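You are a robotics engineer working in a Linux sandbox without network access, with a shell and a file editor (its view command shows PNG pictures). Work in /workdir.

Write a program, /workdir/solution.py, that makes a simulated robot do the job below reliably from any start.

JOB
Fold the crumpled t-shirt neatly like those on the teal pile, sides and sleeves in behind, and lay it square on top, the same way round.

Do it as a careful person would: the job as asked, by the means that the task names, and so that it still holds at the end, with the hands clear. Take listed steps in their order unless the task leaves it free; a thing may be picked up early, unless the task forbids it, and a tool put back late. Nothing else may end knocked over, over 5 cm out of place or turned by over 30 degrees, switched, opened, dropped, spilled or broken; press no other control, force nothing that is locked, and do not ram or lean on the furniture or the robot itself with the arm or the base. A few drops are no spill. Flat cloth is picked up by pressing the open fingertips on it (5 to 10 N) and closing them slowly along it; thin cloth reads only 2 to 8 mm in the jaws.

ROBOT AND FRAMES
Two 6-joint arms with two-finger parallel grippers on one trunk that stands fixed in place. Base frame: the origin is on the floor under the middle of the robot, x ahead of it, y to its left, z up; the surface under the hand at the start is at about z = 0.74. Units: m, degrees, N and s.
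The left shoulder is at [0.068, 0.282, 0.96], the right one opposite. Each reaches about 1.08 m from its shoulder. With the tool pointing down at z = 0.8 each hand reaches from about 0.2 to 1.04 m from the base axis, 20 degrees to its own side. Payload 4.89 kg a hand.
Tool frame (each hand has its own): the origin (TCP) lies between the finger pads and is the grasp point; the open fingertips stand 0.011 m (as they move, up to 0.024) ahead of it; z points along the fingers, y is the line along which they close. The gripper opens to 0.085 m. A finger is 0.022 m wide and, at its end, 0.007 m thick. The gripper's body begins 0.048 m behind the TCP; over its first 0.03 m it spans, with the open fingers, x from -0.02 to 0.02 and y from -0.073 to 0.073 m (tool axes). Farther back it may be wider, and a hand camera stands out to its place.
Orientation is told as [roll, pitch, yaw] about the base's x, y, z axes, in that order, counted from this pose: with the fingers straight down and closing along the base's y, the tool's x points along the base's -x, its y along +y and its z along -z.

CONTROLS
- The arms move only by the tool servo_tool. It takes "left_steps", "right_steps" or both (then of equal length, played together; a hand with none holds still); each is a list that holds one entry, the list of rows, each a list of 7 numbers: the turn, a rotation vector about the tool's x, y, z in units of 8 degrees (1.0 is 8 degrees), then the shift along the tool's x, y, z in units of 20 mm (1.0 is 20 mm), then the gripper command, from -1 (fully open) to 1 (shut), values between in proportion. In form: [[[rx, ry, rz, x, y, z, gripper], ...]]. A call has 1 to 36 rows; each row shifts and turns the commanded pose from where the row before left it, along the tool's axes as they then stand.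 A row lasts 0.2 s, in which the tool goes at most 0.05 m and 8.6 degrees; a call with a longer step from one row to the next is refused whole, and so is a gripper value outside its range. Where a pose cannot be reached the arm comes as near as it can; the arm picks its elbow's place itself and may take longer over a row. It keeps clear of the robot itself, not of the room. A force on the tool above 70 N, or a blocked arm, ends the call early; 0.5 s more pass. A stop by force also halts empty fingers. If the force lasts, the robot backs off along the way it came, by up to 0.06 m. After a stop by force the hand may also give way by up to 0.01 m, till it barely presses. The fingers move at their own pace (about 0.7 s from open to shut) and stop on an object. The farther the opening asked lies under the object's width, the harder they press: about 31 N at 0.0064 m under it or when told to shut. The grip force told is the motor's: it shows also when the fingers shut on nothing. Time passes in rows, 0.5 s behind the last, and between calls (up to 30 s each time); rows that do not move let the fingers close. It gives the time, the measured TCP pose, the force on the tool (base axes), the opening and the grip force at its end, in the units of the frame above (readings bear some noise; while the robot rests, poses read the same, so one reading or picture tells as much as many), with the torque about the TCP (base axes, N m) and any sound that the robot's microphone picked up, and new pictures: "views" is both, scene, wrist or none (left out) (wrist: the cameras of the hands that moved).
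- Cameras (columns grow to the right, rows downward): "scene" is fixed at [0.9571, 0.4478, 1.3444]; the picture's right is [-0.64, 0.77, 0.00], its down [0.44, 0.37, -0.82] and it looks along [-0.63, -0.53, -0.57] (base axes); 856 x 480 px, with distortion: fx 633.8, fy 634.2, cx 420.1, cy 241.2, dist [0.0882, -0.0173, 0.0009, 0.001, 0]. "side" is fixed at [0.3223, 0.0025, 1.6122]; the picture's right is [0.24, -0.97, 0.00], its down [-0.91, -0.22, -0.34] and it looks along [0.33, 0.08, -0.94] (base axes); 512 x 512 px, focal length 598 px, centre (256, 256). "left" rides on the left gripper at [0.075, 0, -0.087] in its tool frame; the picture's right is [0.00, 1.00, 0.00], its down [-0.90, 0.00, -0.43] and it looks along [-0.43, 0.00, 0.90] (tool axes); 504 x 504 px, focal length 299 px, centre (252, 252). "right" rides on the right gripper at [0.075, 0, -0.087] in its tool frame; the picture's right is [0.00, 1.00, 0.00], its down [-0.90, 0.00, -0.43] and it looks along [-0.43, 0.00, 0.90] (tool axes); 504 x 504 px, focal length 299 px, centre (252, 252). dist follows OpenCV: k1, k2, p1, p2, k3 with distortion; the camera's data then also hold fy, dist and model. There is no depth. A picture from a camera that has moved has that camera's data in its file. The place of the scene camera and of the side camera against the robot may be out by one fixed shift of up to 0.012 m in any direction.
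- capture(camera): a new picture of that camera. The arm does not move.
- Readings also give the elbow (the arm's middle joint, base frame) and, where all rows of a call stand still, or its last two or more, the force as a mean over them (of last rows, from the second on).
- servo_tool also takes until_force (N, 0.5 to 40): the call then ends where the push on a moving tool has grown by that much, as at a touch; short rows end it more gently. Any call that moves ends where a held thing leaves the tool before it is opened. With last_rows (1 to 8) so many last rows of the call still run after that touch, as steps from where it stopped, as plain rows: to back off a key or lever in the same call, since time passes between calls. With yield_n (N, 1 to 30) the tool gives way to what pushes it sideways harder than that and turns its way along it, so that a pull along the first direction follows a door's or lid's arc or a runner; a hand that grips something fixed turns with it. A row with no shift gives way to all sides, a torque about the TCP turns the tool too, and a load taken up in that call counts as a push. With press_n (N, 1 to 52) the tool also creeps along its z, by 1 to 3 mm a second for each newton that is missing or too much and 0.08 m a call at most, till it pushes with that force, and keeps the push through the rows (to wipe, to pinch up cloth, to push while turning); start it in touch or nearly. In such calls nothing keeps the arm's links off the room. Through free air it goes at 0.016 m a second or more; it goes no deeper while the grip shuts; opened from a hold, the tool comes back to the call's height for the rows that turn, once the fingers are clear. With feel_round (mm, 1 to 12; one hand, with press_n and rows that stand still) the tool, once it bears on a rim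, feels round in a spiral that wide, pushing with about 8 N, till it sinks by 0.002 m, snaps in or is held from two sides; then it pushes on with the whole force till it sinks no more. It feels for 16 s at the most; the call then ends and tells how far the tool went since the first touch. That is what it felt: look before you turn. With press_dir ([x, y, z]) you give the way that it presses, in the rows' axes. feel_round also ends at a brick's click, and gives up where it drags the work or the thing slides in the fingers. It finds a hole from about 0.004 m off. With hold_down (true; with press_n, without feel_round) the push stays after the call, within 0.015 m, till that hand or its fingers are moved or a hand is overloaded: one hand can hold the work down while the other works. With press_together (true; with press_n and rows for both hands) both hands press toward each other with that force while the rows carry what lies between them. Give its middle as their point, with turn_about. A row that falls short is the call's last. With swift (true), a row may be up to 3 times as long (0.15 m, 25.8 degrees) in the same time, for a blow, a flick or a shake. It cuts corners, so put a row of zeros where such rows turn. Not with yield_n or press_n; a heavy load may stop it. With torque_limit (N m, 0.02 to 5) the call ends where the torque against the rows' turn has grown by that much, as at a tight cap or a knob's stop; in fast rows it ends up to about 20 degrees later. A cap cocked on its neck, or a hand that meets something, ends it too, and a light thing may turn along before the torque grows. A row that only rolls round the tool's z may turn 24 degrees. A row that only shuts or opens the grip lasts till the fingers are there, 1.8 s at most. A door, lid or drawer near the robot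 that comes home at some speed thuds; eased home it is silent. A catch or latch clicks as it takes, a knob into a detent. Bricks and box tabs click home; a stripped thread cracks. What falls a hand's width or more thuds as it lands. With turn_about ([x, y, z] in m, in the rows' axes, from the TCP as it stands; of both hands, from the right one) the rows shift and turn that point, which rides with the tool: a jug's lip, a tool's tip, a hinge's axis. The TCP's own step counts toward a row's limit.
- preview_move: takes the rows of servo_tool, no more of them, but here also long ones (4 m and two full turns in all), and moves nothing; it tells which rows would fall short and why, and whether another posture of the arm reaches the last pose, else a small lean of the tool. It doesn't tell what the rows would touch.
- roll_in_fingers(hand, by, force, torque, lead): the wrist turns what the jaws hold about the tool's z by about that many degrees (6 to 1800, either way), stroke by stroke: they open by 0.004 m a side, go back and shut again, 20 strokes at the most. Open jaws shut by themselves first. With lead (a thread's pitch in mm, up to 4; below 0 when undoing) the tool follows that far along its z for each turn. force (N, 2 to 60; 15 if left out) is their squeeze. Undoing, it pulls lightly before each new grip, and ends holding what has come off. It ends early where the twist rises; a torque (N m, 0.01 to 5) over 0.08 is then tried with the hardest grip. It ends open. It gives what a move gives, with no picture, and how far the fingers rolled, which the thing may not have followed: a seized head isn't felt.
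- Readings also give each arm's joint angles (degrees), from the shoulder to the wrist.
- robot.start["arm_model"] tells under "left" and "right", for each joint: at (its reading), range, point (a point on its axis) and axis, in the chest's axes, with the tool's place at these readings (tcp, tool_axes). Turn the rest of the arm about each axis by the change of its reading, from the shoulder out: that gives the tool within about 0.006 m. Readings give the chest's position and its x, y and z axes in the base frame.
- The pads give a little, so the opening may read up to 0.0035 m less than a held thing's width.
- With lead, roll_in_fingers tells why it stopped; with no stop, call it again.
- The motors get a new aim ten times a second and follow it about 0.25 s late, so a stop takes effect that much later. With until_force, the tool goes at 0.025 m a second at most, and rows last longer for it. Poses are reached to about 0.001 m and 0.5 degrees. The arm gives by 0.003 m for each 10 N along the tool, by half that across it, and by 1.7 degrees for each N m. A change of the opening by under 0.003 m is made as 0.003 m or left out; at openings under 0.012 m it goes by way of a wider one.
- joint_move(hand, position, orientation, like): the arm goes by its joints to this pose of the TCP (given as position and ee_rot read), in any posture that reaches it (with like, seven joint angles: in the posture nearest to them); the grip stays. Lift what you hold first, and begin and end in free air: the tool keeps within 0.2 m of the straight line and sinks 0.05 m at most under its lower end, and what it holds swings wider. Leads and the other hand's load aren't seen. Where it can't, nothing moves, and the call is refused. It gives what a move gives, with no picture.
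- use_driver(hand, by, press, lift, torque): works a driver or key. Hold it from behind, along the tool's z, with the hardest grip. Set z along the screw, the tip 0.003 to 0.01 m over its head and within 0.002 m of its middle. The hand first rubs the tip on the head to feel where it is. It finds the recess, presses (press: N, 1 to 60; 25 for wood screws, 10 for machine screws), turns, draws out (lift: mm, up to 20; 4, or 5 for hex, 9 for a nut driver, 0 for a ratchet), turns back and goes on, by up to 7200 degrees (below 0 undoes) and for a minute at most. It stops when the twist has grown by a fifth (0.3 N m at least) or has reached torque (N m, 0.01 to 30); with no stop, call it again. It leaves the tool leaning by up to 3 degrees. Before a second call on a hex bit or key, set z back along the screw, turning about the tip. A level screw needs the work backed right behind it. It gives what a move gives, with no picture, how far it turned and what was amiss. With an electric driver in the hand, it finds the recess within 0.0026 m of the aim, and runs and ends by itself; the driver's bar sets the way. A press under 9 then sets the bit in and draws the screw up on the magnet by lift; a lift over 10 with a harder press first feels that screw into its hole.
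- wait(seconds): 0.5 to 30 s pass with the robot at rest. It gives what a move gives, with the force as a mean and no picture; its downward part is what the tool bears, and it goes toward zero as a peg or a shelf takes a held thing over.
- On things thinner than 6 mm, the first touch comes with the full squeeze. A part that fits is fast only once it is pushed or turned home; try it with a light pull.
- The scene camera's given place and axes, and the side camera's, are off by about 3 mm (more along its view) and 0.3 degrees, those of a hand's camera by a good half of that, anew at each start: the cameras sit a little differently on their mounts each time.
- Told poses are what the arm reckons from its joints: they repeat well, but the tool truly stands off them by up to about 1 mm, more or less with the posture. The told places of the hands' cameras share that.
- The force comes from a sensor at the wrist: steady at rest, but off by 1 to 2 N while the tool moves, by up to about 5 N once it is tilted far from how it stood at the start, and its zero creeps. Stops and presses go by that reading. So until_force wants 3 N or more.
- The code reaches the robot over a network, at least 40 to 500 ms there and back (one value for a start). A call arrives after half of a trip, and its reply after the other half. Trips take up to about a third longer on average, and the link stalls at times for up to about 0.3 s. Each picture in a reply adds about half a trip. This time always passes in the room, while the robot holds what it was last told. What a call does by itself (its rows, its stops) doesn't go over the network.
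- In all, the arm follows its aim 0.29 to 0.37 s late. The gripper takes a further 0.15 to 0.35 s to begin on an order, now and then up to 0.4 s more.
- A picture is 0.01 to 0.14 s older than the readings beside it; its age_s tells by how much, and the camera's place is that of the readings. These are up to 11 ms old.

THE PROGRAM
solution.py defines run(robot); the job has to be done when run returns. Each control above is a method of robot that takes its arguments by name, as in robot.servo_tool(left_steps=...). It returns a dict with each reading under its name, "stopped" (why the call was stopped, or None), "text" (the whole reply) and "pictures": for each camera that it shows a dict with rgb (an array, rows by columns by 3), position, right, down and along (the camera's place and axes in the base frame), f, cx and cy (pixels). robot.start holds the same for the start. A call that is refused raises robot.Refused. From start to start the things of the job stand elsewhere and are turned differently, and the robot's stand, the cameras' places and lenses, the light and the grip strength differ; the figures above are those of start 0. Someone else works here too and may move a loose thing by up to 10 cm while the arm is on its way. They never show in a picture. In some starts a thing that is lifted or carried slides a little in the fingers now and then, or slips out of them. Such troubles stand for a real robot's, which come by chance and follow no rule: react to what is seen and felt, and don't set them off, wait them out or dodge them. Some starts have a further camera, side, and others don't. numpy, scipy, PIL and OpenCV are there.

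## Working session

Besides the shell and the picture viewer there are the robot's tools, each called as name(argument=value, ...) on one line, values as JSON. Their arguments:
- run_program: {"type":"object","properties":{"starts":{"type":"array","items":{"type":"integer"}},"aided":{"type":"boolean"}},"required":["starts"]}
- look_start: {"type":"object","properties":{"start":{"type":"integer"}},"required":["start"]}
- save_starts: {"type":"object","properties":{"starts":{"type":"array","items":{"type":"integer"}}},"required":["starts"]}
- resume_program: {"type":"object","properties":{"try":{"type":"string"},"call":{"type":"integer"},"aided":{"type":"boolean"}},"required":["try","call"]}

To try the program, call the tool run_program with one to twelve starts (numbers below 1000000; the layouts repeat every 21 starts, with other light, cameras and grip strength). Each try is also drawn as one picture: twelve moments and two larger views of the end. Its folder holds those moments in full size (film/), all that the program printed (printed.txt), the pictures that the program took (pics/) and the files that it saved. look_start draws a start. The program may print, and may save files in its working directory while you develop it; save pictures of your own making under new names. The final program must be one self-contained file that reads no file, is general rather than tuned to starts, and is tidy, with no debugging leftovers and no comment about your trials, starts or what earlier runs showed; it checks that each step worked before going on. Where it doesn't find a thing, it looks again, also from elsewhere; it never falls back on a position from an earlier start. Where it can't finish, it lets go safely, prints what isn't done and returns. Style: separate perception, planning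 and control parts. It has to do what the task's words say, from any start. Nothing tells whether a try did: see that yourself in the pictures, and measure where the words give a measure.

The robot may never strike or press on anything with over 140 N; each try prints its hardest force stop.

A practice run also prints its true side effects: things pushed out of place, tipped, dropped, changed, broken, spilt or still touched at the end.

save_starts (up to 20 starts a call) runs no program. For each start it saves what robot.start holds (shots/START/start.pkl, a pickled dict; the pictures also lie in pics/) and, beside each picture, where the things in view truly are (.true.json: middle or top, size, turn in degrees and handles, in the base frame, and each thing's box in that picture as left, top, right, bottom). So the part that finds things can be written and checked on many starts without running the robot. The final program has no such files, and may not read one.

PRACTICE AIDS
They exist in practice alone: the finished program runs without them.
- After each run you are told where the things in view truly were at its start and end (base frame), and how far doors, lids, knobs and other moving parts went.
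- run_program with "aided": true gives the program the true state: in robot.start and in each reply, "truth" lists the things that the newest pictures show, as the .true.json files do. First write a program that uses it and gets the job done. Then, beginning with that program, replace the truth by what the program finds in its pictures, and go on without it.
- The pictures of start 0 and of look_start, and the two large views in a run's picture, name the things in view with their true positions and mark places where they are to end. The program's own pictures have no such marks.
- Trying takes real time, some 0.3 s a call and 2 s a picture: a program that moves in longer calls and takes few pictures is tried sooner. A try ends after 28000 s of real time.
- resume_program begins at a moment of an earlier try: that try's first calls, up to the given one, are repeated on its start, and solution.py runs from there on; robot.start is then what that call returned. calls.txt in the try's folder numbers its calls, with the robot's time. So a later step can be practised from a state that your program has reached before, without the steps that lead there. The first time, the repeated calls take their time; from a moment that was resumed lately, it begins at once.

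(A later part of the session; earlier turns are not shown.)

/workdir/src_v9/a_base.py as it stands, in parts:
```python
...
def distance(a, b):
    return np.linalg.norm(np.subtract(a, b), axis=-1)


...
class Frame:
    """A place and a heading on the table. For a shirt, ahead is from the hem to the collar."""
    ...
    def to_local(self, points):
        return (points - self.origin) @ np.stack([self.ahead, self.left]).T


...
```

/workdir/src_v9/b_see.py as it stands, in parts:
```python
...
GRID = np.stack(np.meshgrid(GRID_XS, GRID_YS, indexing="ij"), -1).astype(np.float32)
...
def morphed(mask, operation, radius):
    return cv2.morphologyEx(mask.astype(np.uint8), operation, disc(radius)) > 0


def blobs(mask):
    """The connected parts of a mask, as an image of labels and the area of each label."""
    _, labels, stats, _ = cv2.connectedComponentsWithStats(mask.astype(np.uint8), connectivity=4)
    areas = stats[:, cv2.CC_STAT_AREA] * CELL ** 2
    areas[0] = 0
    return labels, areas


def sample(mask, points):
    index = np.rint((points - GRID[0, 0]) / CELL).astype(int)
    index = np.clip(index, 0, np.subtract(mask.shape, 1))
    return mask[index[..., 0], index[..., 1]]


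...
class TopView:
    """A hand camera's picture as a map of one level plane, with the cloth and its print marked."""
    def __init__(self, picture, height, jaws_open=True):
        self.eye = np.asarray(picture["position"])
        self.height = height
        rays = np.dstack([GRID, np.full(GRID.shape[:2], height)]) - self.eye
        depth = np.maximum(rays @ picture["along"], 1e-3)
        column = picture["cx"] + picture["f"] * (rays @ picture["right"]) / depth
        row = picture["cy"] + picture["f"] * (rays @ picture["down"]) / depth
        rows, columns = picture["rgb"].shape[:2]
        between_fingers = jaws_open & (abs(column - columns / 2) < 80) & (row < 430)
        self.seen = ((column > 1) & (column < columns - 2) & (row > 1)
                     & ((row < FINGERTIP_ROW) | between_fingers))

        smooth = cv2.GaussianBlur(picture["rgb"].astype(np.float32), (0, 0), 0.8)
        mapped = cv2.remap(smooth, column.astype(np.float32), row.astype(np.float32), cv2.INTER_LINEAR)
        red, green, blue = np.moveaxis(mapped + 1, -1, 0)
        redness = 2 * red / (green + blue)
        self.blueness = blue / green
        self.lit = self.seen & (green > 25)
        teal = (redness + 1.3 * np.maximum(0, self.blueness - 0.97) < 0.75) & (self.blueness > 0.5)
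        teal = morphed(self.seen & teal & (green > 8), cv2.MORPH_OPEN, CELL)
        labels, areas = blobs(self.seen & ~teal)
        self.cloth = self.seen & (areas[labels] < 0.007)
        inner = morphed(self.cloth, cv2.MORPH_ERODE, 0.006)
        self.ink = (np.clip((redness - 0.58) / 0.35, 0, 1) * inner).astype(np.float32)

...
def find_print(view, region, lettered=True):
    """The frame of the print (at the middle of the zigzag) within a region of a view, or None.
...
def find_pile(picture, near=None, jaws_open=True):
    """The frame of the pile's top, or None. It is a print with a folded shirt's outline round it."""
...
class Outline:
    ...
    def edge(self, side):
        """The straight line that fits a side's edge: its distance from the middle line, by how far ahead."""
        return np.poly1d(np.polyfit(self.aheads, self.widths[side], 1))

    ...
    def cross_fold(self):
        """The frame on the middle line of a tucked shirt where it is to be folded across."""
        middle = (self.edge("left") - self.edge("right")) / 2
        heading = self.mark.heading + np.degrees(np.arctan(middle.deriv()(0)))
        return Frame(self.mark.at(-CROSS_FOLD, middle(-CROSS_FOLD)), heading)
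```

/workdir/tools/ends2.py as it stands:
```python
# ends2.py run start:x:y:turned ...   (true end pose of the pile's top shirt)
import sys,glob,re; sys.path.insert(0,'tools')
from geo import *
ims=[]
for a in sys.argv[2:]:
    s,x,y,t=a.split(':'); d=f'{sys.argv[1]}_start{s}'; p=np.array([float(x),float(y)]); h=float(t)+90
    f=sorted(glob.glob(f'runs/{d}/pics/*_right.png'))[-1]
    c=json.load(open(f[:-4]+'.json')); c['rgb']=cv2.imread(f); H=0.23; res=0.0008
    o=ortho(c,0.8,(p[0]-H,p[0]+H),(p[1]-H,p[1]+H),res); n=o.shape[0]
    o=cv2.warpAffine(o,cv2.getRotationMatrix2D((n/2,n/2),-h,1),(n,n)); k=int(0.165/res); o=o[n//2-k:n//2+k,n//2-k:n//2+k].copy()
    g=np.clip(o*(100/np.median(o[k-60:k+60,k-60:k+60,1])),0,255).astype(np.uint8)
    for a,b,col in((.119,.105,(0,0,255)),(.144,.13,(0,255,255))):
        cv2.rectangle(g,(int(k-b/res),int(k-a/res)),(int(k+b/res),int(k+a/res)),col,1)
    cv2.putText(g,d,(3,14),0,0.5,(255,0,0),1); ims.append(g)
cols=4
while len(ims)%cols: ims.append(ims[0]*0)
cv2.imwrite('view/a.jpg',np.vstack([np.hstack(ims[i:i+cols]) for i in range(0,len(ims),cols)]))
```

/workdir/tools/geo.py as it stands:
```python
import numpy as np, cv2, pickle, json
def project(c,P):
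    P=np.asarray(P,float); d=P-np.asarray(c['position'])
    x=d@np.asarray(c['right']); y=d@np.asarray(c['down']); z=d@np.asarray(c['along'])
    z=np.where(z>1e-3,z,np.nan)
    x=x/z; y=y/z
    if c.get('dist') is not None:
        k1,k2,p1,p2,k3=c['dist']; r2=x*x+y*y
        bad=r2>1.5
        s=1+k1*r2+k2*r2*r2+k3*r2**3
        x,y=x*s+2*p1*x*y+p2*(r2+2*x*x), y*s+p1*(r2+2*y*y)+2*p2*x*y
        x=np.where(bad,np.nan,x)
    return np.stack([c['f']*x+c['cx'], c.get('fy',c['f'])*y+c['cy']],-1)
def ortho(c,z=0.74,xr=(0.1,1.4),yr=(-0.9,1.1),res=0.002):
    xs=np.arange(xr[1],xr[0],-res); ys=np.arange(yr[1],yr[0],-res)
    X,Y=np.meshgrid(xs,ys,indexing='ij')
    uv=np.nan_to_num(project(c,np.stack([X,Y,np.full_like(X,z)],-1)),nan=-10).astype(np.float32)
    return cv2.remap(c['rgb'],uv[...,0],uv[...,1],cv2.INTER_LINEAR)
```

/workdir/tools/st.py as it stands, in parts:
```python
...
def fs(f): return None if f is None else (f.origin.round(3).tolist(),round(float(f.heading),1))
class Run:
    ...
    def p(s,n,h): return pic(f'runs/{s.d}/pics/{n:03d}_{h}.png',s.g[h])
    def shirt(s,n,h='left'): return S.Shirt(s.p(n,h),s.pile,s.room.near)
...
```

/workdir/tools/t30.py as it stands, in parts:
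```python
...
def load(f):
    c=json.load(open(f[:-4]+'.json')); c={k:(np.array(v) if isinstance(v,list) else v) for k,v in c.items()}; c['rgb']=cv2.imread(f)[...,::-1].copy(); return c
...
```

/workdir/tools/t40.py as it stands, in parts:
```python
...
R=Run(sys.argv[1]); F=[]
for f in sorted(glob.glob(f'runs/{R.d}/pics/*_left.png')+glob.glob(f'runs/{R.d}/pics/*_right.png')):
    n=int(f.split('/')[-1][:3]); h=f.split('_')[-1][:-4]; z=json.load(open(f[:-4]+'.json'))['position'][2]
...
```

run_program(starts=[64,66,68,69,70,71,72,76,78,81,82,1007])

```text
start 64: the program ran to its end; ended at 213 s after 54 calls; force stops 0; side effects: none; picture: runs/039_start64/film.png
truly, at the start (base frame, m): teal t-shirt middle [0.838, 0.317, 0.766], its own corners (two of the hem, then the upper outer ends) [[0.778, 0.314, 0.746], [0.819, 0.349, 0.742], [0.836, 0.282, 0.741], [0.886, 0.455, 0.747]], the middle of its top edge [0.889, 0.339, 0.742], 20% lying open; folded teal t-shirt middle [0.716, -0.076, 0.771], turned -92.0 degrees; folded teal t-shirt middle [0.725, -0.074, 0.75], turned -94.0 degrees
truly, at the end (base frame, m): teal t-shirt middle [0.711, -0.071, 0.793], its own corners (two of the hem, then the upper outer ends) [[0.833, -0.03, 0.786], [0.821, -0.125, 0.788], [0.757, -0.043, 0.789], [0.77, -0.107, 0.792]], the middle of its top edge [0.825, -0.065, 0.788], 27% lying open; folded teal t-shirt middle [0.716, -0.076, 0.771], turned -92.0 degrees; folded teal t-shirt middle [0.725, -0.074, 0.75], turned -94.0 degrees
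The t-shirt lies folded on the pile.

start 66: the program ran to its end; ended at 209 s after 55 calls; force stops 0; side effects: none; picture: runs/039_start66/film.png
truly, at the start (base frame, m): teal t-shirt middle [0.707, 0.321, 0.766], its own corners (two of the hem, then the upper outer ends) [[0.656, 0.29, 0.746], [0.675, 0.34, 0.742], [0.722, 0.29, 0.741], [0.682, 0.465, 0.747]], the middle of its top edge [0.74, 0.366, 0.742], 20% lying open; folded teal t-shirt middle [0.655, -0.054, 0.771], turned -103.0 degrees; folded teal t-shirt middle [0.665, -0.056, 0.75], turned -106.0 degrees
truly, at the end (base frame, m): teal t-shirt middle [0.651, -0.052, 0.796], its own corners (two of the hem, then the upper outer ends) [[0.779, -0.018, 0.785], [0.746, -0.132, 0.788], [0.702, -0.025, 0.796], [0.695, -0.092, 0.802]], the middle of its top edge [0.761, -0.07, 0.783], 27% lying open; folded teal t-shirt middle [0.655, -0.054, 0.771], turned -103.0 degrees; folded teal t-shirt middle [0.665, -0.056, 0.75], turned -106.0 degrees
The t-shirt lies folded on the pile.

start 68: the program ran to its end; ended at 209 s after 48 calls; force stops 0; side effects: none; picture: runs/039_start68/film.png
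truly, at the start (base frame, m): teal t-shirt middle [0.613, -0.003, 0.766], its own corners (two of the hem, then the upper outer ends) [[0.568, -0.043, 0.746], [0.578, 0.01, 0.742], [0.633, -0.032, 0.741], [0.565, 0.135, 0.747]], the middle of its top edge [0.639, 0.046, 0.742], 21% lying open; folded teal t-shirt middle [0.637, -0.415, 0.771], turned -98.0 degrees; folded teal t-shirt middle [0.646, -0.419, 0.75], turned -100.0 degrees
truly, at the end (base frame, m): teal t-shirt middle [0.635, -0.417, 0.795], its own corners (two of the hem, then the upper outer ends) [[0.737, -0.417, 0.794], [0.708, -0.482, 0.802], [0.685, -0.407, 0.794], [0.697, -0.463, 0.804]], the middle of its top edge [0.754, -0.43, 0.782], 28% lying open; folded teal t-shirt middle [0.637, -0.415, 0.771], turned -98.0 degrees; folded teal t-shirt middle [0.646, -0.419, 0.75], turned -100.0 degrees
The t-shirt lies folded on the pile.

start 69: the program ran to its end; ended at 210 s after 54 calls; force stops 0; side effects: none; picture: runs/039_start69/film.png
truly, at the start (base frame, m): teal t-shirt middle [0.778, 0.442, 0.766], its own corners (two of the hem, then the upper outer ends) [[0.726, 0.412, 0.746], [0.746, 0.462, 0.742], [0.792, 0.41, 0.741], [0.758, 0.586, 0.747]], the middle of its top edge [0.813, 0.485, 0.742], 20% lying open; folded teal t-shirt middle [0.799, 0.083, 0.771], turned -72.0 degrees; folded teal t-shirt middle [0.808, 0.096, 0.75], turned -75.0 degrees
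truly, at the end (base frame, m): teal t-shirt middle [0.795, 0.084, 0.797], its own corners (two of the hem, then the upper outer ends) [[0.885, 0.203, 0.785], [0.913, 0.019, 0.797], [0.797, 0.094, 0.794], [0.835, 0.097, 0.786]], the middle of its top edge [0.903, 0.116, 0.785], 28% lying open; folded teal t-shirt middle [0.799, 0.083, 0.771], turned -72.0 degrees; folded teal t-shirt middle [0.808, 0.096, 0.75], turned -75.0 degrees
The t-shirt lies folded on the pile.

start 70: the program ran to its end; ended at 198 s after 48 calls; force stops 0; side effects: none; picture: runs/039_start70/film.png
truly, at the start (base frame, m): teal t-shirt middle [0.694, -0.043, 0.766], its own corners (two of the hem, then the upper outer ends) [[0.634, -0.042, 0.746], [0.677, -0.01, 0.742], [0.69, -0.078, 0.741], [0.751, 0.091, 0.747]], the middle of its top edge [0.746, -0.024, 0.742], 21% lying open; folded teal t-shirt middle [0.72, -0.367, 0.771], turned -73.0 degrees; folded teal t-shirt middle [0.73, -0.354, 0.75], turned -75.0 degrees
truly, at the end (base frame, m): teal t-shirt middle [0.713, -0.37, 0.795], its own corners (two of the hem, then the upper outer ends) [[0.798, -0.305, 0.794], [0.814, -0.391, 0.803], [0.751, -0.342, 0.791], [0.766, -0.387, 0.799]], the middle of its top edge [0.824, -0.32, 0.789], 29% lying open; folded teal t-shirt middle [0.72, -0.367, 0.771], turned -73.0 degrees; folded teal t-shirt middle [0.73, -0.354, 0.75], turned -75.0 degrees
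The t-shirt lies folded on the pile.

start 71: the program ran to its end; ended at 222 s after 54 calls; force stops 0; side effects: none; picture: runs/039_start71/film.png
truly, at the start (base frame, m): teal t-shirt middle [0.869, 0.24, 0.766], its own corners (two of the hem, then the upper outer ends) [[0.827, 0.196, 0.746], [0.833, 0.25, 0.742], [0.891, 0.213, 0.741], [0.808, 0.373, 0.747]], the middle of its top edge [0.89, 0.291, 0.742], 20% lying open; folded teal t-shirt middle [0.867, -0.072, 0.771], turned -97.0 degrees
truly, at the end (base frame, m): teal t-shirt middle [0.864, -0.069, 0.795], its own corners (two of the hem, then the upper outer ends) [[0.956, -0.064, 0.791], [0.964, -0.122, 0.786], [0.916, -0.049, 0.805], [0.911, -0.128, 0.801]], the middle of its top edge [0.984, -0.079, 0.782], 27% lying open; folded teal t-shirt middle [0.867, -0.072, 0.771], turned -97.0 degrees; folded teal t-shirt middle [0.876, -0.075, 0.75], turned -100.0 degrees
The t-shirt lies folded on the pile.

start 72: the program ran to its end; ended at 185 s after 48 calls; force stops 0; side effects: none; picture: runs/039_start72/film.png
truly, at the start (base frame, m): teal t-shirt middle [0.542, 0.132, 0.766], its own corners (two of the hem, then the upper outer ends) [[0.487, 0.108, 0.746], [0.513, 0.155, 0.742], [0.552, 0.099, 0.741], [0.538, 0.278, 0.747]], the middle of its top edge [0.581, 0.171, 0.742], 20% lying open; folded teal t-shirt middle [0.488, -0.232, 0.771], turned -59.0 degrees; folded teal t-shirt middle [0.493, -0.224, 0.75], turned -62.0 degrees
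truly, at the end (base frame, m): teal t-shirt middle [0.484, -0.24, 0.795], its own corners (two of the hem, then the upper outer ends) [[0.545, -0.154, 0.792], [0.598, -0.231, 0.786], [0.504, -0.186, 0.799], [0.552, -0.241, 0.805]], the middle of its top edge [0.595, -0.194, 0.783], 28% lying open; folded teal t-shirt middle [0.488, -0.232, 0.771], turned -59.0 degrees; folded teal t-shirt middle [0.493, -0.224, 0.75], turned -62.0 degrees
The t-shirt lies folded on the pile.

start 76: the program ran to its end; ended at 217 s after 54 calls; force stops 0; side effects: none; picture: runs/039_start76/film.png
truly, at the start (base frame, m): teal t-shirt middle [0.739, 0.331, 0.766], its own corners (two of the hem, then the upper outer ends) [[0.697, 0.287, 0.746], [0.703, 0.341, 0.742], [0.761, 0.304, 0.741], [0.678, 0.464, 0.747]], the middle of its top edge [0.76, 0.382, 0.742], 20% lying open; folded teal t-shirt middle [0.653, 0.01, 0.771], turned -104.0 degrees; folded teal t-shirt middle [0.663, 0.009, 0.75], turned -107.0 degrees
truly, at the end (base frame, m): teal t-shirt middle [0.651, 0.006, 0.797], its own corners (two of the hem, then the upper outer ends) [[0.767, 0.017, 0.784], [0.741, -0.087, 0.789], [0.688, -0.003, 0.799], [0.688, -0.059, 0.809]], the middle of its top edge [0.765, -0.017, 0.783], 27% lying open; folded teal t-shirt middle [0.653, 0.01, 0.771], turned -104.0 degrees; folded teal t-shirt middle [0.663, 0.009, 0.75], turned -107.0 degrees
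The t-shirt lies folded on the pile.

start 78: the program ran to its end; ended at 191 s after 48 calls; force stops 0; side effects: none; picture: runs/039_start78/film.png
truly, at the start (base frame, m): teal t-shirt middle [0.495, -0.041, 0.766], its own corners (two of the hem, then the upper outer ends) [[0.443, -0.071, 0.746], [0.463, -0.021, 0.742], [0.508, -0.073, 0.741], [0.476, 0.104, 0.747]], the middle of its top edge [0.53, 0.001, 0.742], 20% lying open; folded teal t-shirt middle [0.482, -0.278, 0.771], turned -99.0 degrees; folded teal t-shirt middle [0.491, -0.283, 0.75], turned -102.0 degrees
truly, at the end (base frame, m): teal t-shirt middle [0.469, -0.281, 0.793], its own corners (two of the hem, then the upper outer ends) [[0.598, -0.252, 0.787], [0.573, -0.346, 0.791], [0.502, -0.249, 0.795], [0.492, -0.337, 0.794]], the middle of its top edge [0.582, -0.313, 0.788], 28% lying open; folded teal t-shirt middle [0.482, -0.278, 0.771], turned -99.0 degrees; folded teal t-shirt middle [0.491, -0.283, 0.75], turned -102.0 degrees
The t-shirt lies folded on the pile.

start 81: the program ran to its end; ended at 501 s after 126 calls; force stops 0; side effects: none; picture: runs/039_start81/film.png
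truly, at the start (base frame, m): teal t-shirt middle [0.621, -0.026, 0.766], its own corners (two of the hem, then the upper outer ends) [[0.563, -0.039, 0.746], [0.597, 0.003, 0.742], [0.625, -0.06, 0.741], [0.645, 0.118, 0.747]], the middle of its top edge [0.667, 0.005, 0.742], 20% lying open; folded teal t-shirt middle [0.649, -0.378, 0.771], turned -88.0 degrees; folded teal t-shirt middle [0.658, -0.373, 0.75], turned -91.0 degrees
truly, at the end (base frame, m): teal t-shirt middle [0.651, -0.378, 0.794], its own corners (two of the hem, then the upper outer ends) [[0.753, -0.338, 0.79], [0.764, -0.461, 0.791], [0.699, -0.327, 0.792], [0.71, -0.417, 0.8]], the middle of its top edge [0.769, -0.371, 0.78], 28% lying open; folded teal t-shirt middle [0.649, -0.378, 0.771], turned -88.0 degrees; folded teal t-shirt middle [0.658, -0.373, 0.75], turned -91.0 degrees
A step did not work: the shirt is on the pile, but its size is not the pile's.
The t-shirt lies folded on the pile.

start 82: the program ran to its end; ended at 194 s after 48 calls; force stops 0; side effects: none; picture: runs/039_start82/film.png
truly, at the start (base frame, m): teal t-shirt middle [0.643, 0.009, 0.766], its own corners (two of the hem, then the upper outer ends) [[0.584, -0.001, 0.746], [0.62, 0.039, 0.742], [0.645, -0.026, 0.741], [0.673, 0.152, 0.747]], the middle of its top edge [0.69, 0.038, 0.742], 20% lying open; folded teal t-shirt middle [0.595, -0.364, 0.771], turned -81.0 degrees; folded teal t-shirt middle [0.606, -0.352, 0.75], turned -84.0 degrees
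truly, at the end (base frame, m): teal t-shirt middle [0.582, -0.37, 0.795], its own corners (two of the hem, then the upper outer ends) [[0.685, -0.308, 0.786], [0.698, -0.412, 0.792], [0.617, -0.349, 0.798], [0.635, -0.404, 0.797]], the middle of its top edge [0.696, -0.349, 0.783], 28% lying open; folded teal t-shirt middle [0.595, -0.364, 0.771], turned -81.0 degrees; folded teal t-shirt middle [0.606, -0.352, 0.75], turned -84.0 degrees
The t-shirt lies folded on the pile.

start 1007: the program ran to its end; ended at 185 s after 48 calls; force stops 0; side effects: none; picture: runs/039_start1007/film.png
truly, at the start (base frame, m): teal t-shirt middle [0.646, 0.297, 0.766], its own corners (two of the hem, then the upper outer ends) [[0.587, 0.296, 0.746], [0.629, 0.33, 0.742], [0.643, 0.262, 0.741], [0.699, 0.433, 0.747]], the middle of its top edge [0.698, 0.318, 0.742], 20% lying open; folded teal t-shirt middle [0.601, -0.127, 0.771], turned -95.0 degrees; folded teal t-shirt middle [0.61, -0.129, 0.75], turned -98.0 degrees
truly, at the end (base frame, m): teal t-shirt middle [0.597, -0.129, 0.794], its own corners (two of the hem, then the upper outer ends) [[0.719, -0.096, 0.788], [0.702, -0.19, 0.789], [0.654, -0.115, 0.793], [0.628, -0.184, 0.799]], the middle of its top edge [0.711, -0.132, 0.785], 28% lying open; folded teal t-shirt middle [0.601, -0.127, 0.771], turned -95.0 degrees; folded teal t-shirt middle [0.61, -0.129, 0.75], turned -98.0 degrees
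The t-shirt lies folded on the pile.
```

```bash
cd /workdir; md5sum solution.py; python3 tools/ends2.py 039 64:.716:-.076:-92 66:.655:-.054:-103 68:.637:-.415:-98 69:.799:.083:-72 70:.72:-.367:-73 71:.867:-.072:-97 72:.488:-.232:-59 76:.653:.01:-104 78:.482:-.278:-99 81:.649:-.378:-88 82:.595:-.364:-81 1007:.601:-.127:-95
```

```text
622a93c6e680dc47685e7ec47cf15995  solution.py
```

View /workdir/view/a.jpg

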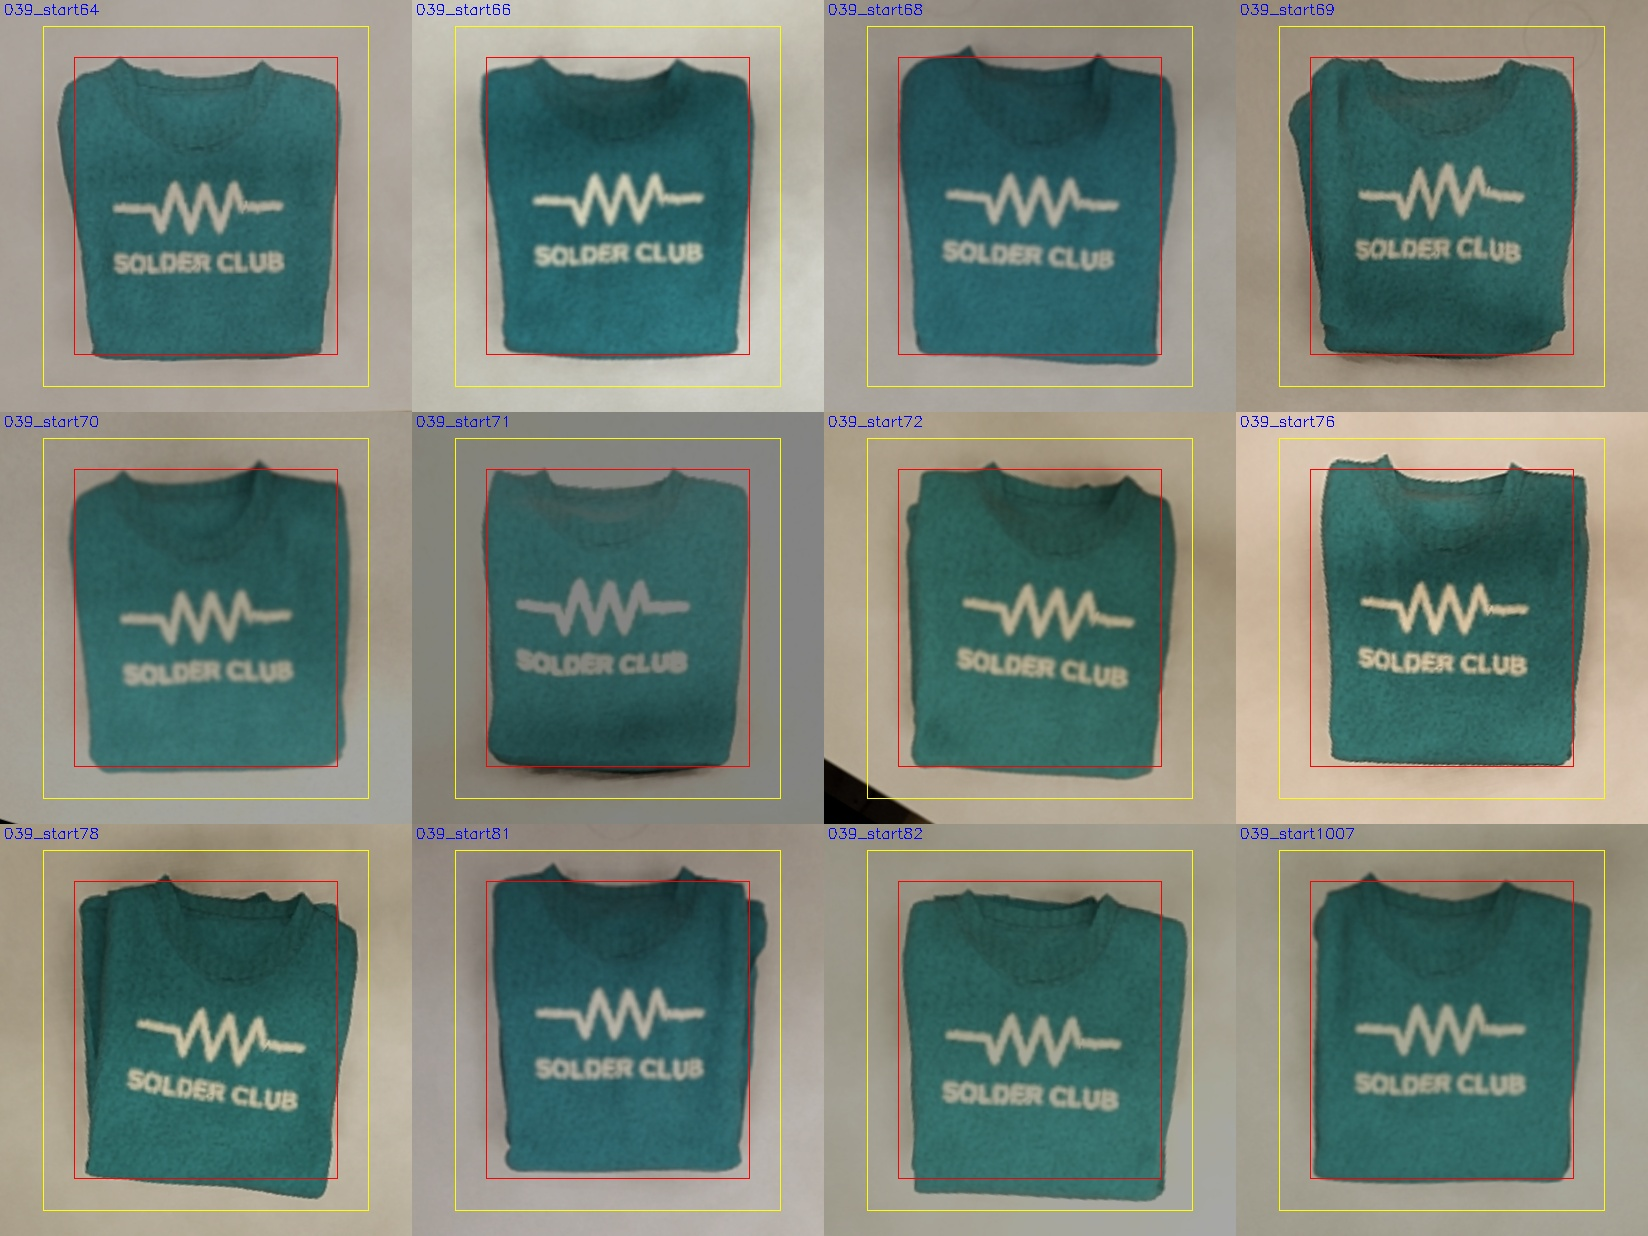

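View /workdir/runs/039_start81/film.png

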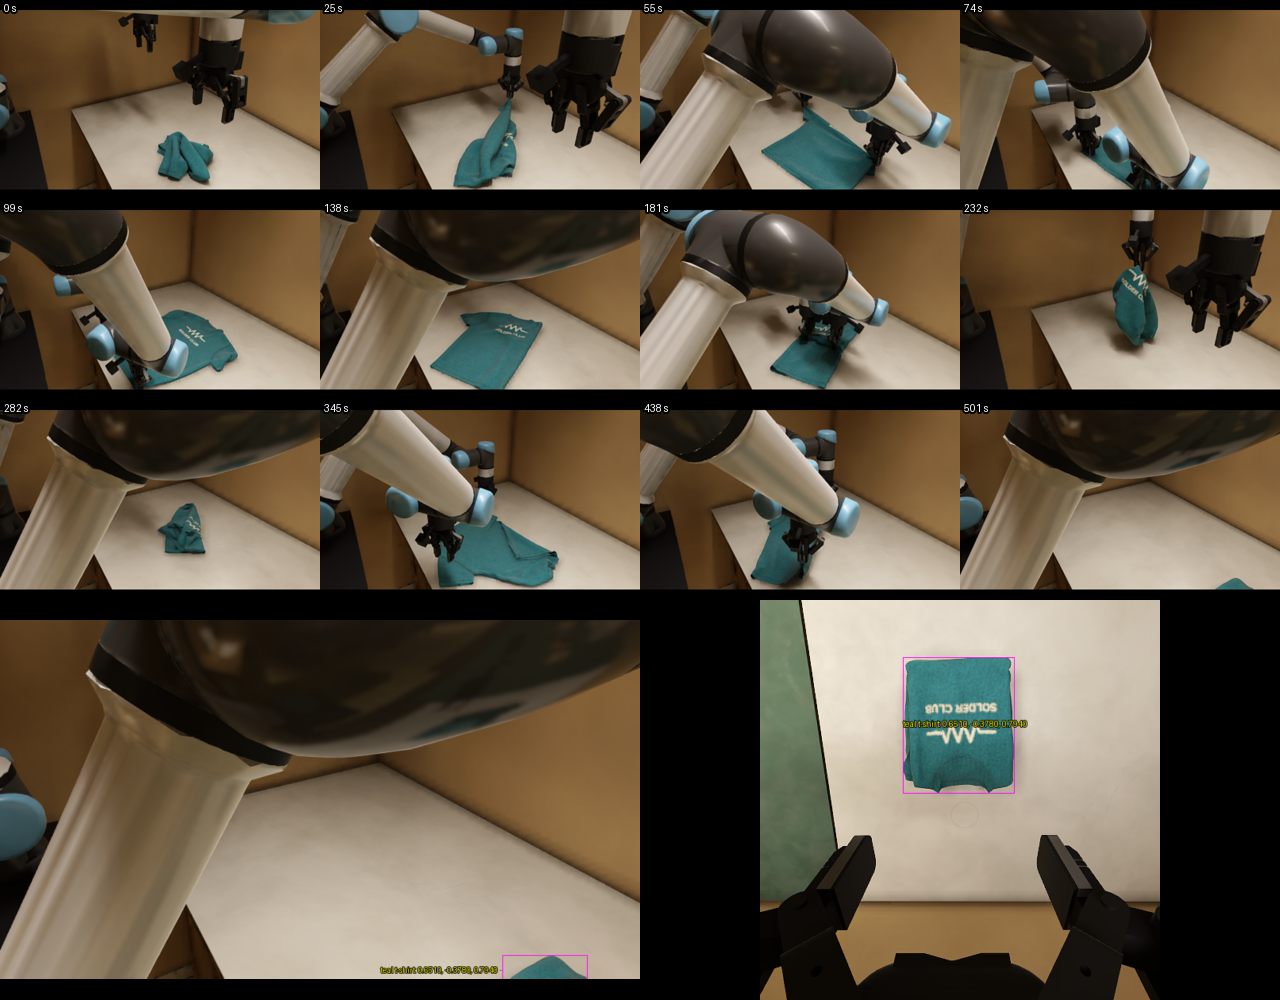

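```bash
cd /workdir; cat > tools/t46.py <<'E'
import sys; sys.path.insert(0,'tools')
from st import *
def measure(R,n,pile):
    v=S.TopView(R.p(n,'right'),S.STACK_Z); lab,_=S.blobs(S.morphed(v.cloth,S.cv2.MORPH_OPEN,S.CELL)); m=v.cloth&(lab==S.sample(lab,pile.origin))
    k=S.find_print(v,m); L=pile.to_local(S.GRID[m]); lo,hi=L.min(0),L.max(0); out=[]
    for axis,way in((0,-1),(1,-1),(1,1)):
        A=np.arange(lo[1-axis],hi[1-axis],0.01); e=np.array([np.max(way*L[abs(L[:,1-axis]-a)<0.005,axis],initial=0) for a in A])
        out.append(np.max(e-np.polyval(np.polyfit(A[3:-3],e[3:-3],1),A)))
    print(R.d,n,'size-pile cm',(100*(hi-lo-np.multiply(2,S.PILE_HALF))).round(1),'worst edge %.1f'%(100*max(abs(hi-S.PILE_HALF).max(),abs(lo+S.PILE_HALF).max())),'turn %.1f'%(k.heading-pile.heading),'collar off %.1f'%(100*(pile.to_local(k.origin)-(lo+hi)/2-S.PILE_PRINT)[1]),'sticks %.1f'%(100*max(out)))
for a in sys.argv[2:]:
    s,x,y,t=a.split(':'); R=Run(f'{sys.argv[1]}_start{s}'); pile=S.Frame((float(x),float(y)),float(t)+90)
    N=[int(f.split('/')[-1][:3]) for f in sorted(glob.glob(f'runs/{R.d}/pics/*_right.png'))]
    measure(R,N[-1],pile)
E
python3 tools/t46.py 039 64:.716:-.076:-92 66:.655:-.054:-103 68:.637:-.415:-98 69:.799:.083:-72 70:.72:-.367:-73 71:.867:-.072:-97 72:.488:-.232:-59 76:.653:.01:-104 78:.482:-.278:-99 81:.649:-.378:-88 82:.595:-.364:-81 1007:.601:-.127:-95
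ls runs/039_start81/pics | grep right.png | tr '\n' ' '; echo; ls runs/039_start69/pics | grep right.png | tr '\n' ' '; ls runs/039_start69/film
```

```text
039_start64 77 size-pile cm [-0.1  1.1] worst edge 1.2 turn 0.5 collar off -0.4 sticks 0.3
039_start66 78 size-pile cm [-0.1  0.6] worst edge 0.5 turn 1.0 collar off -0.6 sticks 0.4
039_start68 70 size-pile cm [1.3 0.9] worst edge 1.0 turn -4.0 collar off -0.1 sticks 0.3
039_start69 76 size-pile cm [-0.   1.7] worst edge 1.6 turn -0.5 collar off -1.1 sticks 0.3
039_start70 70 size-pile cm [0.5 1.1] worst edge 0.8 turn 1.5 collar off -0.3 sticks 0.2
039_start71 78 size-pile cm [-0.1 -0.2] worst edge 0.4 turn -0.5 collar off 0.7 sticks 0.4
039_start72 69 size-pile cm [1.1 0.2] worst edge 0.9 turn -7.0 collar off -1.2 sticks 0.2
039_start76 78 size-pile cm [0.6 0. ] worst edge 0.9 turn -2.5 collar off 0.3 sticks 0.2
039_start78 68 size-pile cm [1.7 1. ] worst edge 1.5 turn -8.5 collar off -0.6 sticks 0.3
039_start81 162 size-pile cm [0.5 0.7] worst edge 1.2 turn 0.0 collar off 0.2 sticks 0.3
039_start82 71 size-pile cm [0.8 1.5] worst edge 1.9 turn -3.0 collar off 0.5 sticks 0.2
039_start1007 69 size-pile cm [0.6 0.8] worst edge 1.1 turn -0.5 collar off 0.4 sticks 0.2
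000_right.png 001_right.png 002_right.png 004_right.png 011_right.png 012_right.png 023_right.png 026_right.png 028_right.png 040_right.png 042_right.png 050_right.png 052_right.png 058_right.png 060_right.png 064_right.png 069_right.png 076_right.png 077_right.png 086_right.png 087_right.png 088_right.png 095_right.png 097_right.png 099_right.png 100_right.png 106_right.png 107_right.png 115_right.png 116_right.png 125_right.png 127_right.png 128_right.png 138_right.png 139_right.png 146_right.png 147_right.png 153_right.png 154_right.png 157_right.png 162_right.png 
000_right.png 001_right.png 002_right.png 004_right.png 011_right.png 012_right.png 024_right.png 027_right.png 029_right.png 040_right.png 042_right.png 050_right.png 052_right.png 058_right.png 060_right.png 066_right.png 067_right.png 071_right.png 076_right.png 00_0s.png
01_13s.png
02_35s.png
03_52s.png
04_65s.png
05_78s.png
06_97s.png
07_111s.png
08_136s.png
09_170s.png
10_198s.png
11_210s.png
```

```bash
cd /workdir; python3 - <<'E'
import cv2,numpy as np
F=['039_start69/pics/002_right','039_start69/pics/076_right','039_start69/pics/066_left','039_start81/pics/058_left','039_start81/pics/069_right','039_start78/pics/068_right']
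ims=[]
for f in F:
    im=cv2.imread(f'runs/{f}.png'); y0=20; c=im[y0:y0+260,120:380]
    c=cv2.resize(c,(520,520),interpolation=cv2.INTER_CUBIC); cv2.putText(c,f.replace('/pics',''),(3,16),0,0.55,(0,0,255),1); ims.append(c)
cv2.imwrite('view/a.jpg',np.vstack([np.hstack(ims[:3]),np.hstack(ims[3:])]))
E
```

```text
(no output)
```

View /workdir/view/a.jpg

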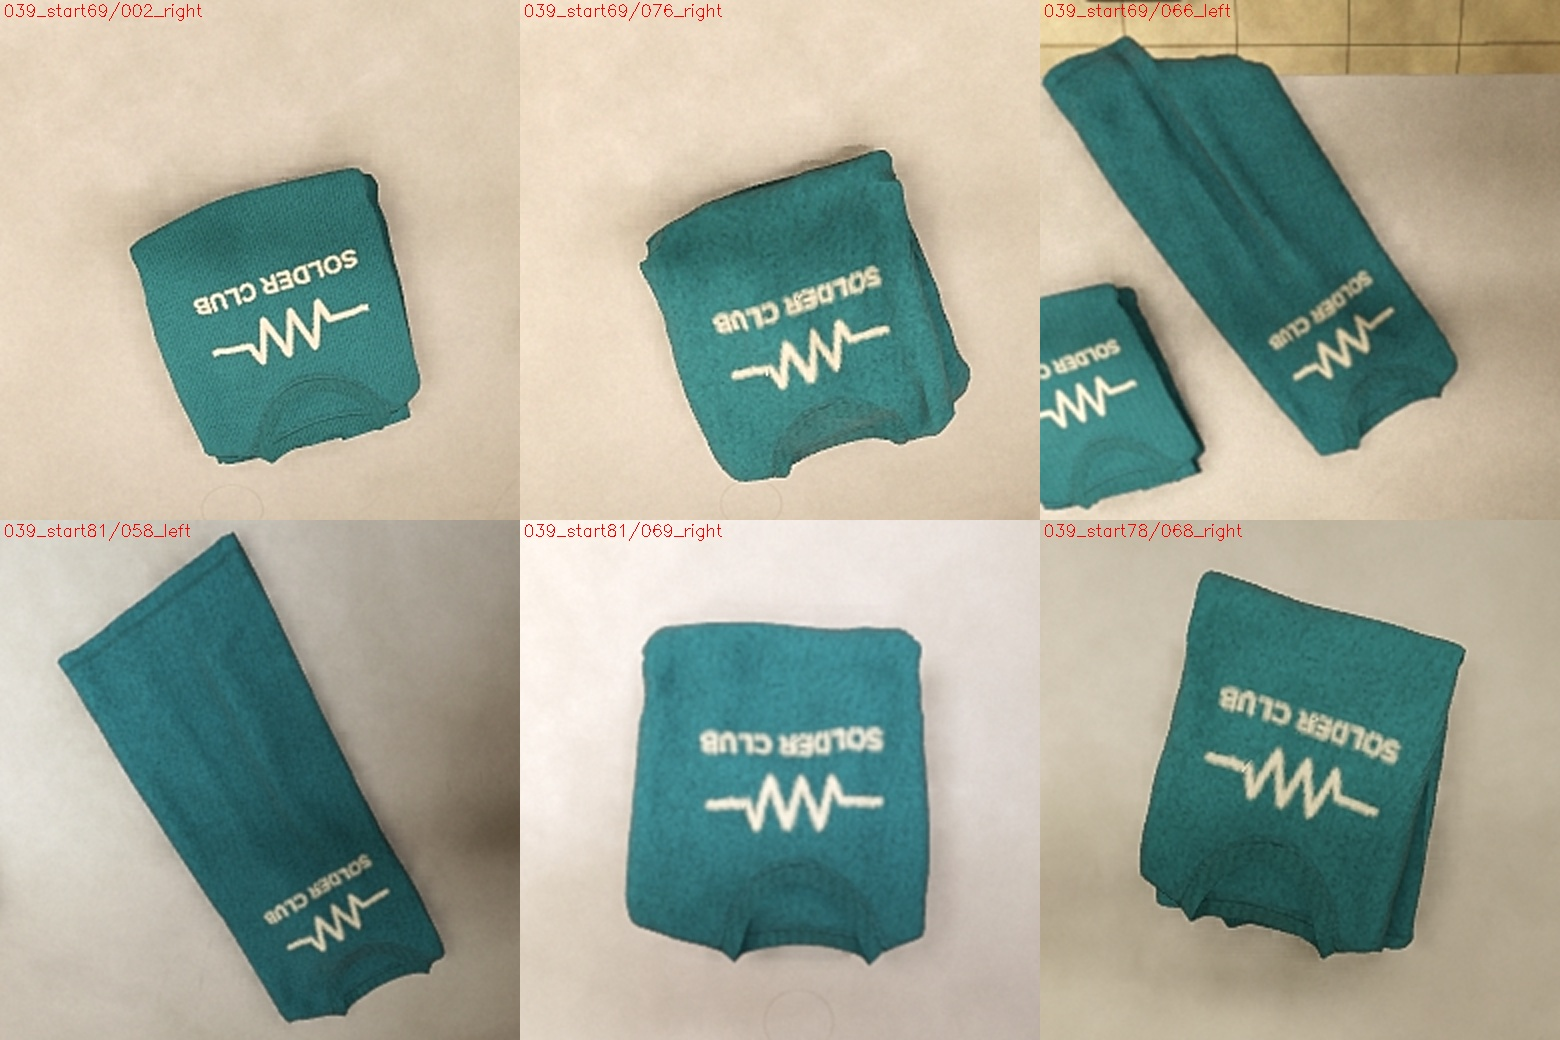

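```bash
cd /workdir; cat > tools/t47.py <<'E'
import sys; sys.path.insert(0,'tools')
from st import *
T={'039':'64:.716:-.076:-92 66:.655:-.054:-103 68:.637:-.415:-98 69:.799:.083:-72 70:.72:-.367:-73 71:.867:-.072:-97 72:.488:-.232:-59 76:.653:.01:-104 78:.482:-.278:-99 81:.649:-.378:-88 82:.595:-.364:-81 1007:.601:-.127:-95','038':'42:.587:-.219:-82 44:.505:-.364:-70 52:.688:-.086:-84 54:.807:-.065:-65 58:.677:-.075:-95 59:.697:.049:-93 67:.816:.042:-63 74:.517:-.323:-74 77:.778:-.124:-106'}
for run,L in T.items():
  for a in L.split():
    s,x,y,t=a.split(':'); R=Run(f'{run}_start{s}'); true=S.Frame((float(x),float(y)),float(t)+90)
    N=[int(f.split('/')[-1][:3]) for f in sorted(glob.glob(f'runs/{R.d}/pics/*_right.png'))]
    k=[int(f.split('/')[-1][:3]) for f in sorted(glob.glob(f'runs/{R.d}/pics/*_left.png')) if json.load(open(f[:-4]+'.json'))['position'][2]>1.33][-1]
    est=S.find_pile(R.p(k,'right'),R.pile); o=R.shirt(k).outline; fold=o.cross_fold()
    v=S.TopView(R.p(N[-1],'right'),S.STACK_Z); m=S.find_print(v,S.distance(S.GRID,true.origin)<0.2)
    print(R.d,'pile',fs(true),'est-true',(100*true.to_local(est.origin)).round(1),'%.1f'%(est.heading-true.heading),'| fold %.0f print-fold %.1f'%(fold.heading,o.mark.heading-fold.heading),'w@print %.3f w@hem %.3f'%(sum(o.edge(h)(0) for h in S.HANDS),sum(map(o.hem_width,S.HANDS))),'| end turn vs est %.1f'%(m.heading-est.heading),'off',(100*(est.to_local(m.origin)-S.PILE_PRINT)).round(1))
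E
python3 tools/t47.py
```

```text
039_start64 pile ([0.716, -0.076], -2.0) est-true [ 0.1 -0.2] 0.0 | fold 27 print-fold 1.3 w@print 0.182 w@hem 0.183 | end turn vs est 0.5 off [0.4 0.4]
039_start66 pile ([0.655, -0.054], -13.0) est-true [ 0.1 -0.1] -1.0 | fold 27 print-fold 1.2 w@print 0.182 w@hem 0.181 | end turn vs est 2.0 off [ 1.1 -0.3]
039_start68 pile ([0.637, -0.415], -8.0) est-true [-0.2 -0.2] 0.0 | fold 31 print-fold 1.0 w@print 0.184 w@hem 0.189 | end turn vs est -4.0 off [ 1.3 -0.4]
039_start69 pile ([0.799, 0.083], 18.0) est-true [ 0.1 -0.1] -0.5 | fold 36 print-fold -1.2 w@print 0.186 w@hem 0.184 | end turn vs est 0.0 off [ 1.6 -0.3]
039_start70 pile ([0.72, -0.367], 17.0) est-true [ 0.1 -0.3] 0.0 | fold 30 print-fold 1.3 w@print 0.192 w@hem 0.201 | end turn vs est 1.5 off [ 0.6 -0.2]
039_start71 pile ([0.867, -0.072], -7.0) est-true [-0.1  0.1] -1.0 | fold 38 print-fold 1.2 w@print 0.187 w@hem 0.184 | end turn vs est 0.5 off [1.7 0.8]
039_start72 pile ([0.488, -0.232], 31.0) est-true [ 0. -0.] -1.0 | fold 31 print-fold 1.3 w@print 0.186 w@hem 0.197 | end turn vs est -6.0 off [ 1.  -1.9]
039_start76 pile ([0.653, 0.01], -14.0) est-true [ 0.2 -0.5] -0.5 | fold 25 print-fold 0.9 w@print 0.189 w@hem 0.187 | end turn vs est -2.0 off [ 1.3 -0.1]
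039_start78 pile ([0.482, -0.278], -9.0) est-true [ 0.2 -0.1] 0.0 | fold 31 print-fold 0.2 w@print 0.184 w@hem 0.192 | end turn vs est -8.5 off [-0.2 -1.4]
039_start81 pile ([0.649, -0.378], 2.0) est-true [ 0.2 -0.4] -0.5 | fold 47 print-fold -0.0 w@print 0.179 w@hem 0.193 | end turn vs est 0.5 off [ 1.8 -0.2]
039_start82 pile ([0.595, -0.364], 9.0) est-true [-0.2 -0.5] 0.0 | fold 30 print-fold 1.3 w@print 0.195 w@hem 0.197 | end turn vs est -3.0 off [-0.  -0.2]
039_start1007 pile ([0.601, -0.127], -5.0) est-true [-0.  -0.2] -1.0 | fold 32 print-fold 0.7 w@print 0.194 w@hem 0.199 | end turn vs est 0.5 off [ 0.8 -0.1]
038_start42 pile ([0.587, -0.219], 8.0) est-true [-0.2 -0.2] 0.0 | fold 26 print-fold 0.8 w@print 0.185 w@hem 0.191 | end turn vs est -4.0 off [ 0.6 -0.3]
038_start44 pile ([0.505, -0.364], 20.0) est-true [-0.   0.3] 0.5 | fold 30 print-fold 1.0 w@print 0.193 w@hem 0.188 | end turn vs est 0.0 off [ 0.7 -0.3]
038_start52 pile ([0.688, -0.086], 6.0) est-true [ 0.1 -0.1] -0.5 | fold 30 print-fold 0.8 w@print 0.191 w@hem 0.194 | end turn vs est -3.0 off [ 1.4 -0.3]
038_start54 pile ([0.807, -0.065], 25.0) est-true [ 0.1 -0. ] -0.5 | fold 25 print-fold 1.6 w@print 0.185 w@hem 0.190 | end turn vs est 5.0 off [1.5 0.4]
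038_start58 pile ([0.677, -0.075], -5.0) est-true [-0.2  0. ] 0.5 | fold 31 print-fold 0.7 w@print 0.189 w@hem 0.185 | end turn vs est -0.5 off [ 0.4 -0.2]
038_start59 pile ([0.697, 0.049], -3.0) est-true [-0.   0.1] -0.5 | fold 24 print-fold 1.1 w@print 0.196 w@hem 0.188 | end turn vs est 4.5 off [1.3 1.3]
038_start67 pile ([0.816, 0.042], 27.0) est-true [0.3 0. ] -0.5 | fold 35 print-fold 1.7 w@print 0.189 w@hem 0.188 | end turn vs est 2.0 off [ 1.3 -0.4]
038_start74 pile ([0.517, -0.323], 16.0) est-true [ 0.4 -0.2] -0.5 | fold 30 print-fold 1.6 w@print 0.192 w@hem 0.193 | end turn vs est -2.5 off [-0.1  0.2]
038_start77 pile ([0.778, -0.124], -16.0) est-true [ 0.2 -0.1] -0.5 | fold 30 print-fold -2.5 w@print 0.176 w@hem 0.180 | end turn vs est -4.0 off [ 1.5 -0.2]
```

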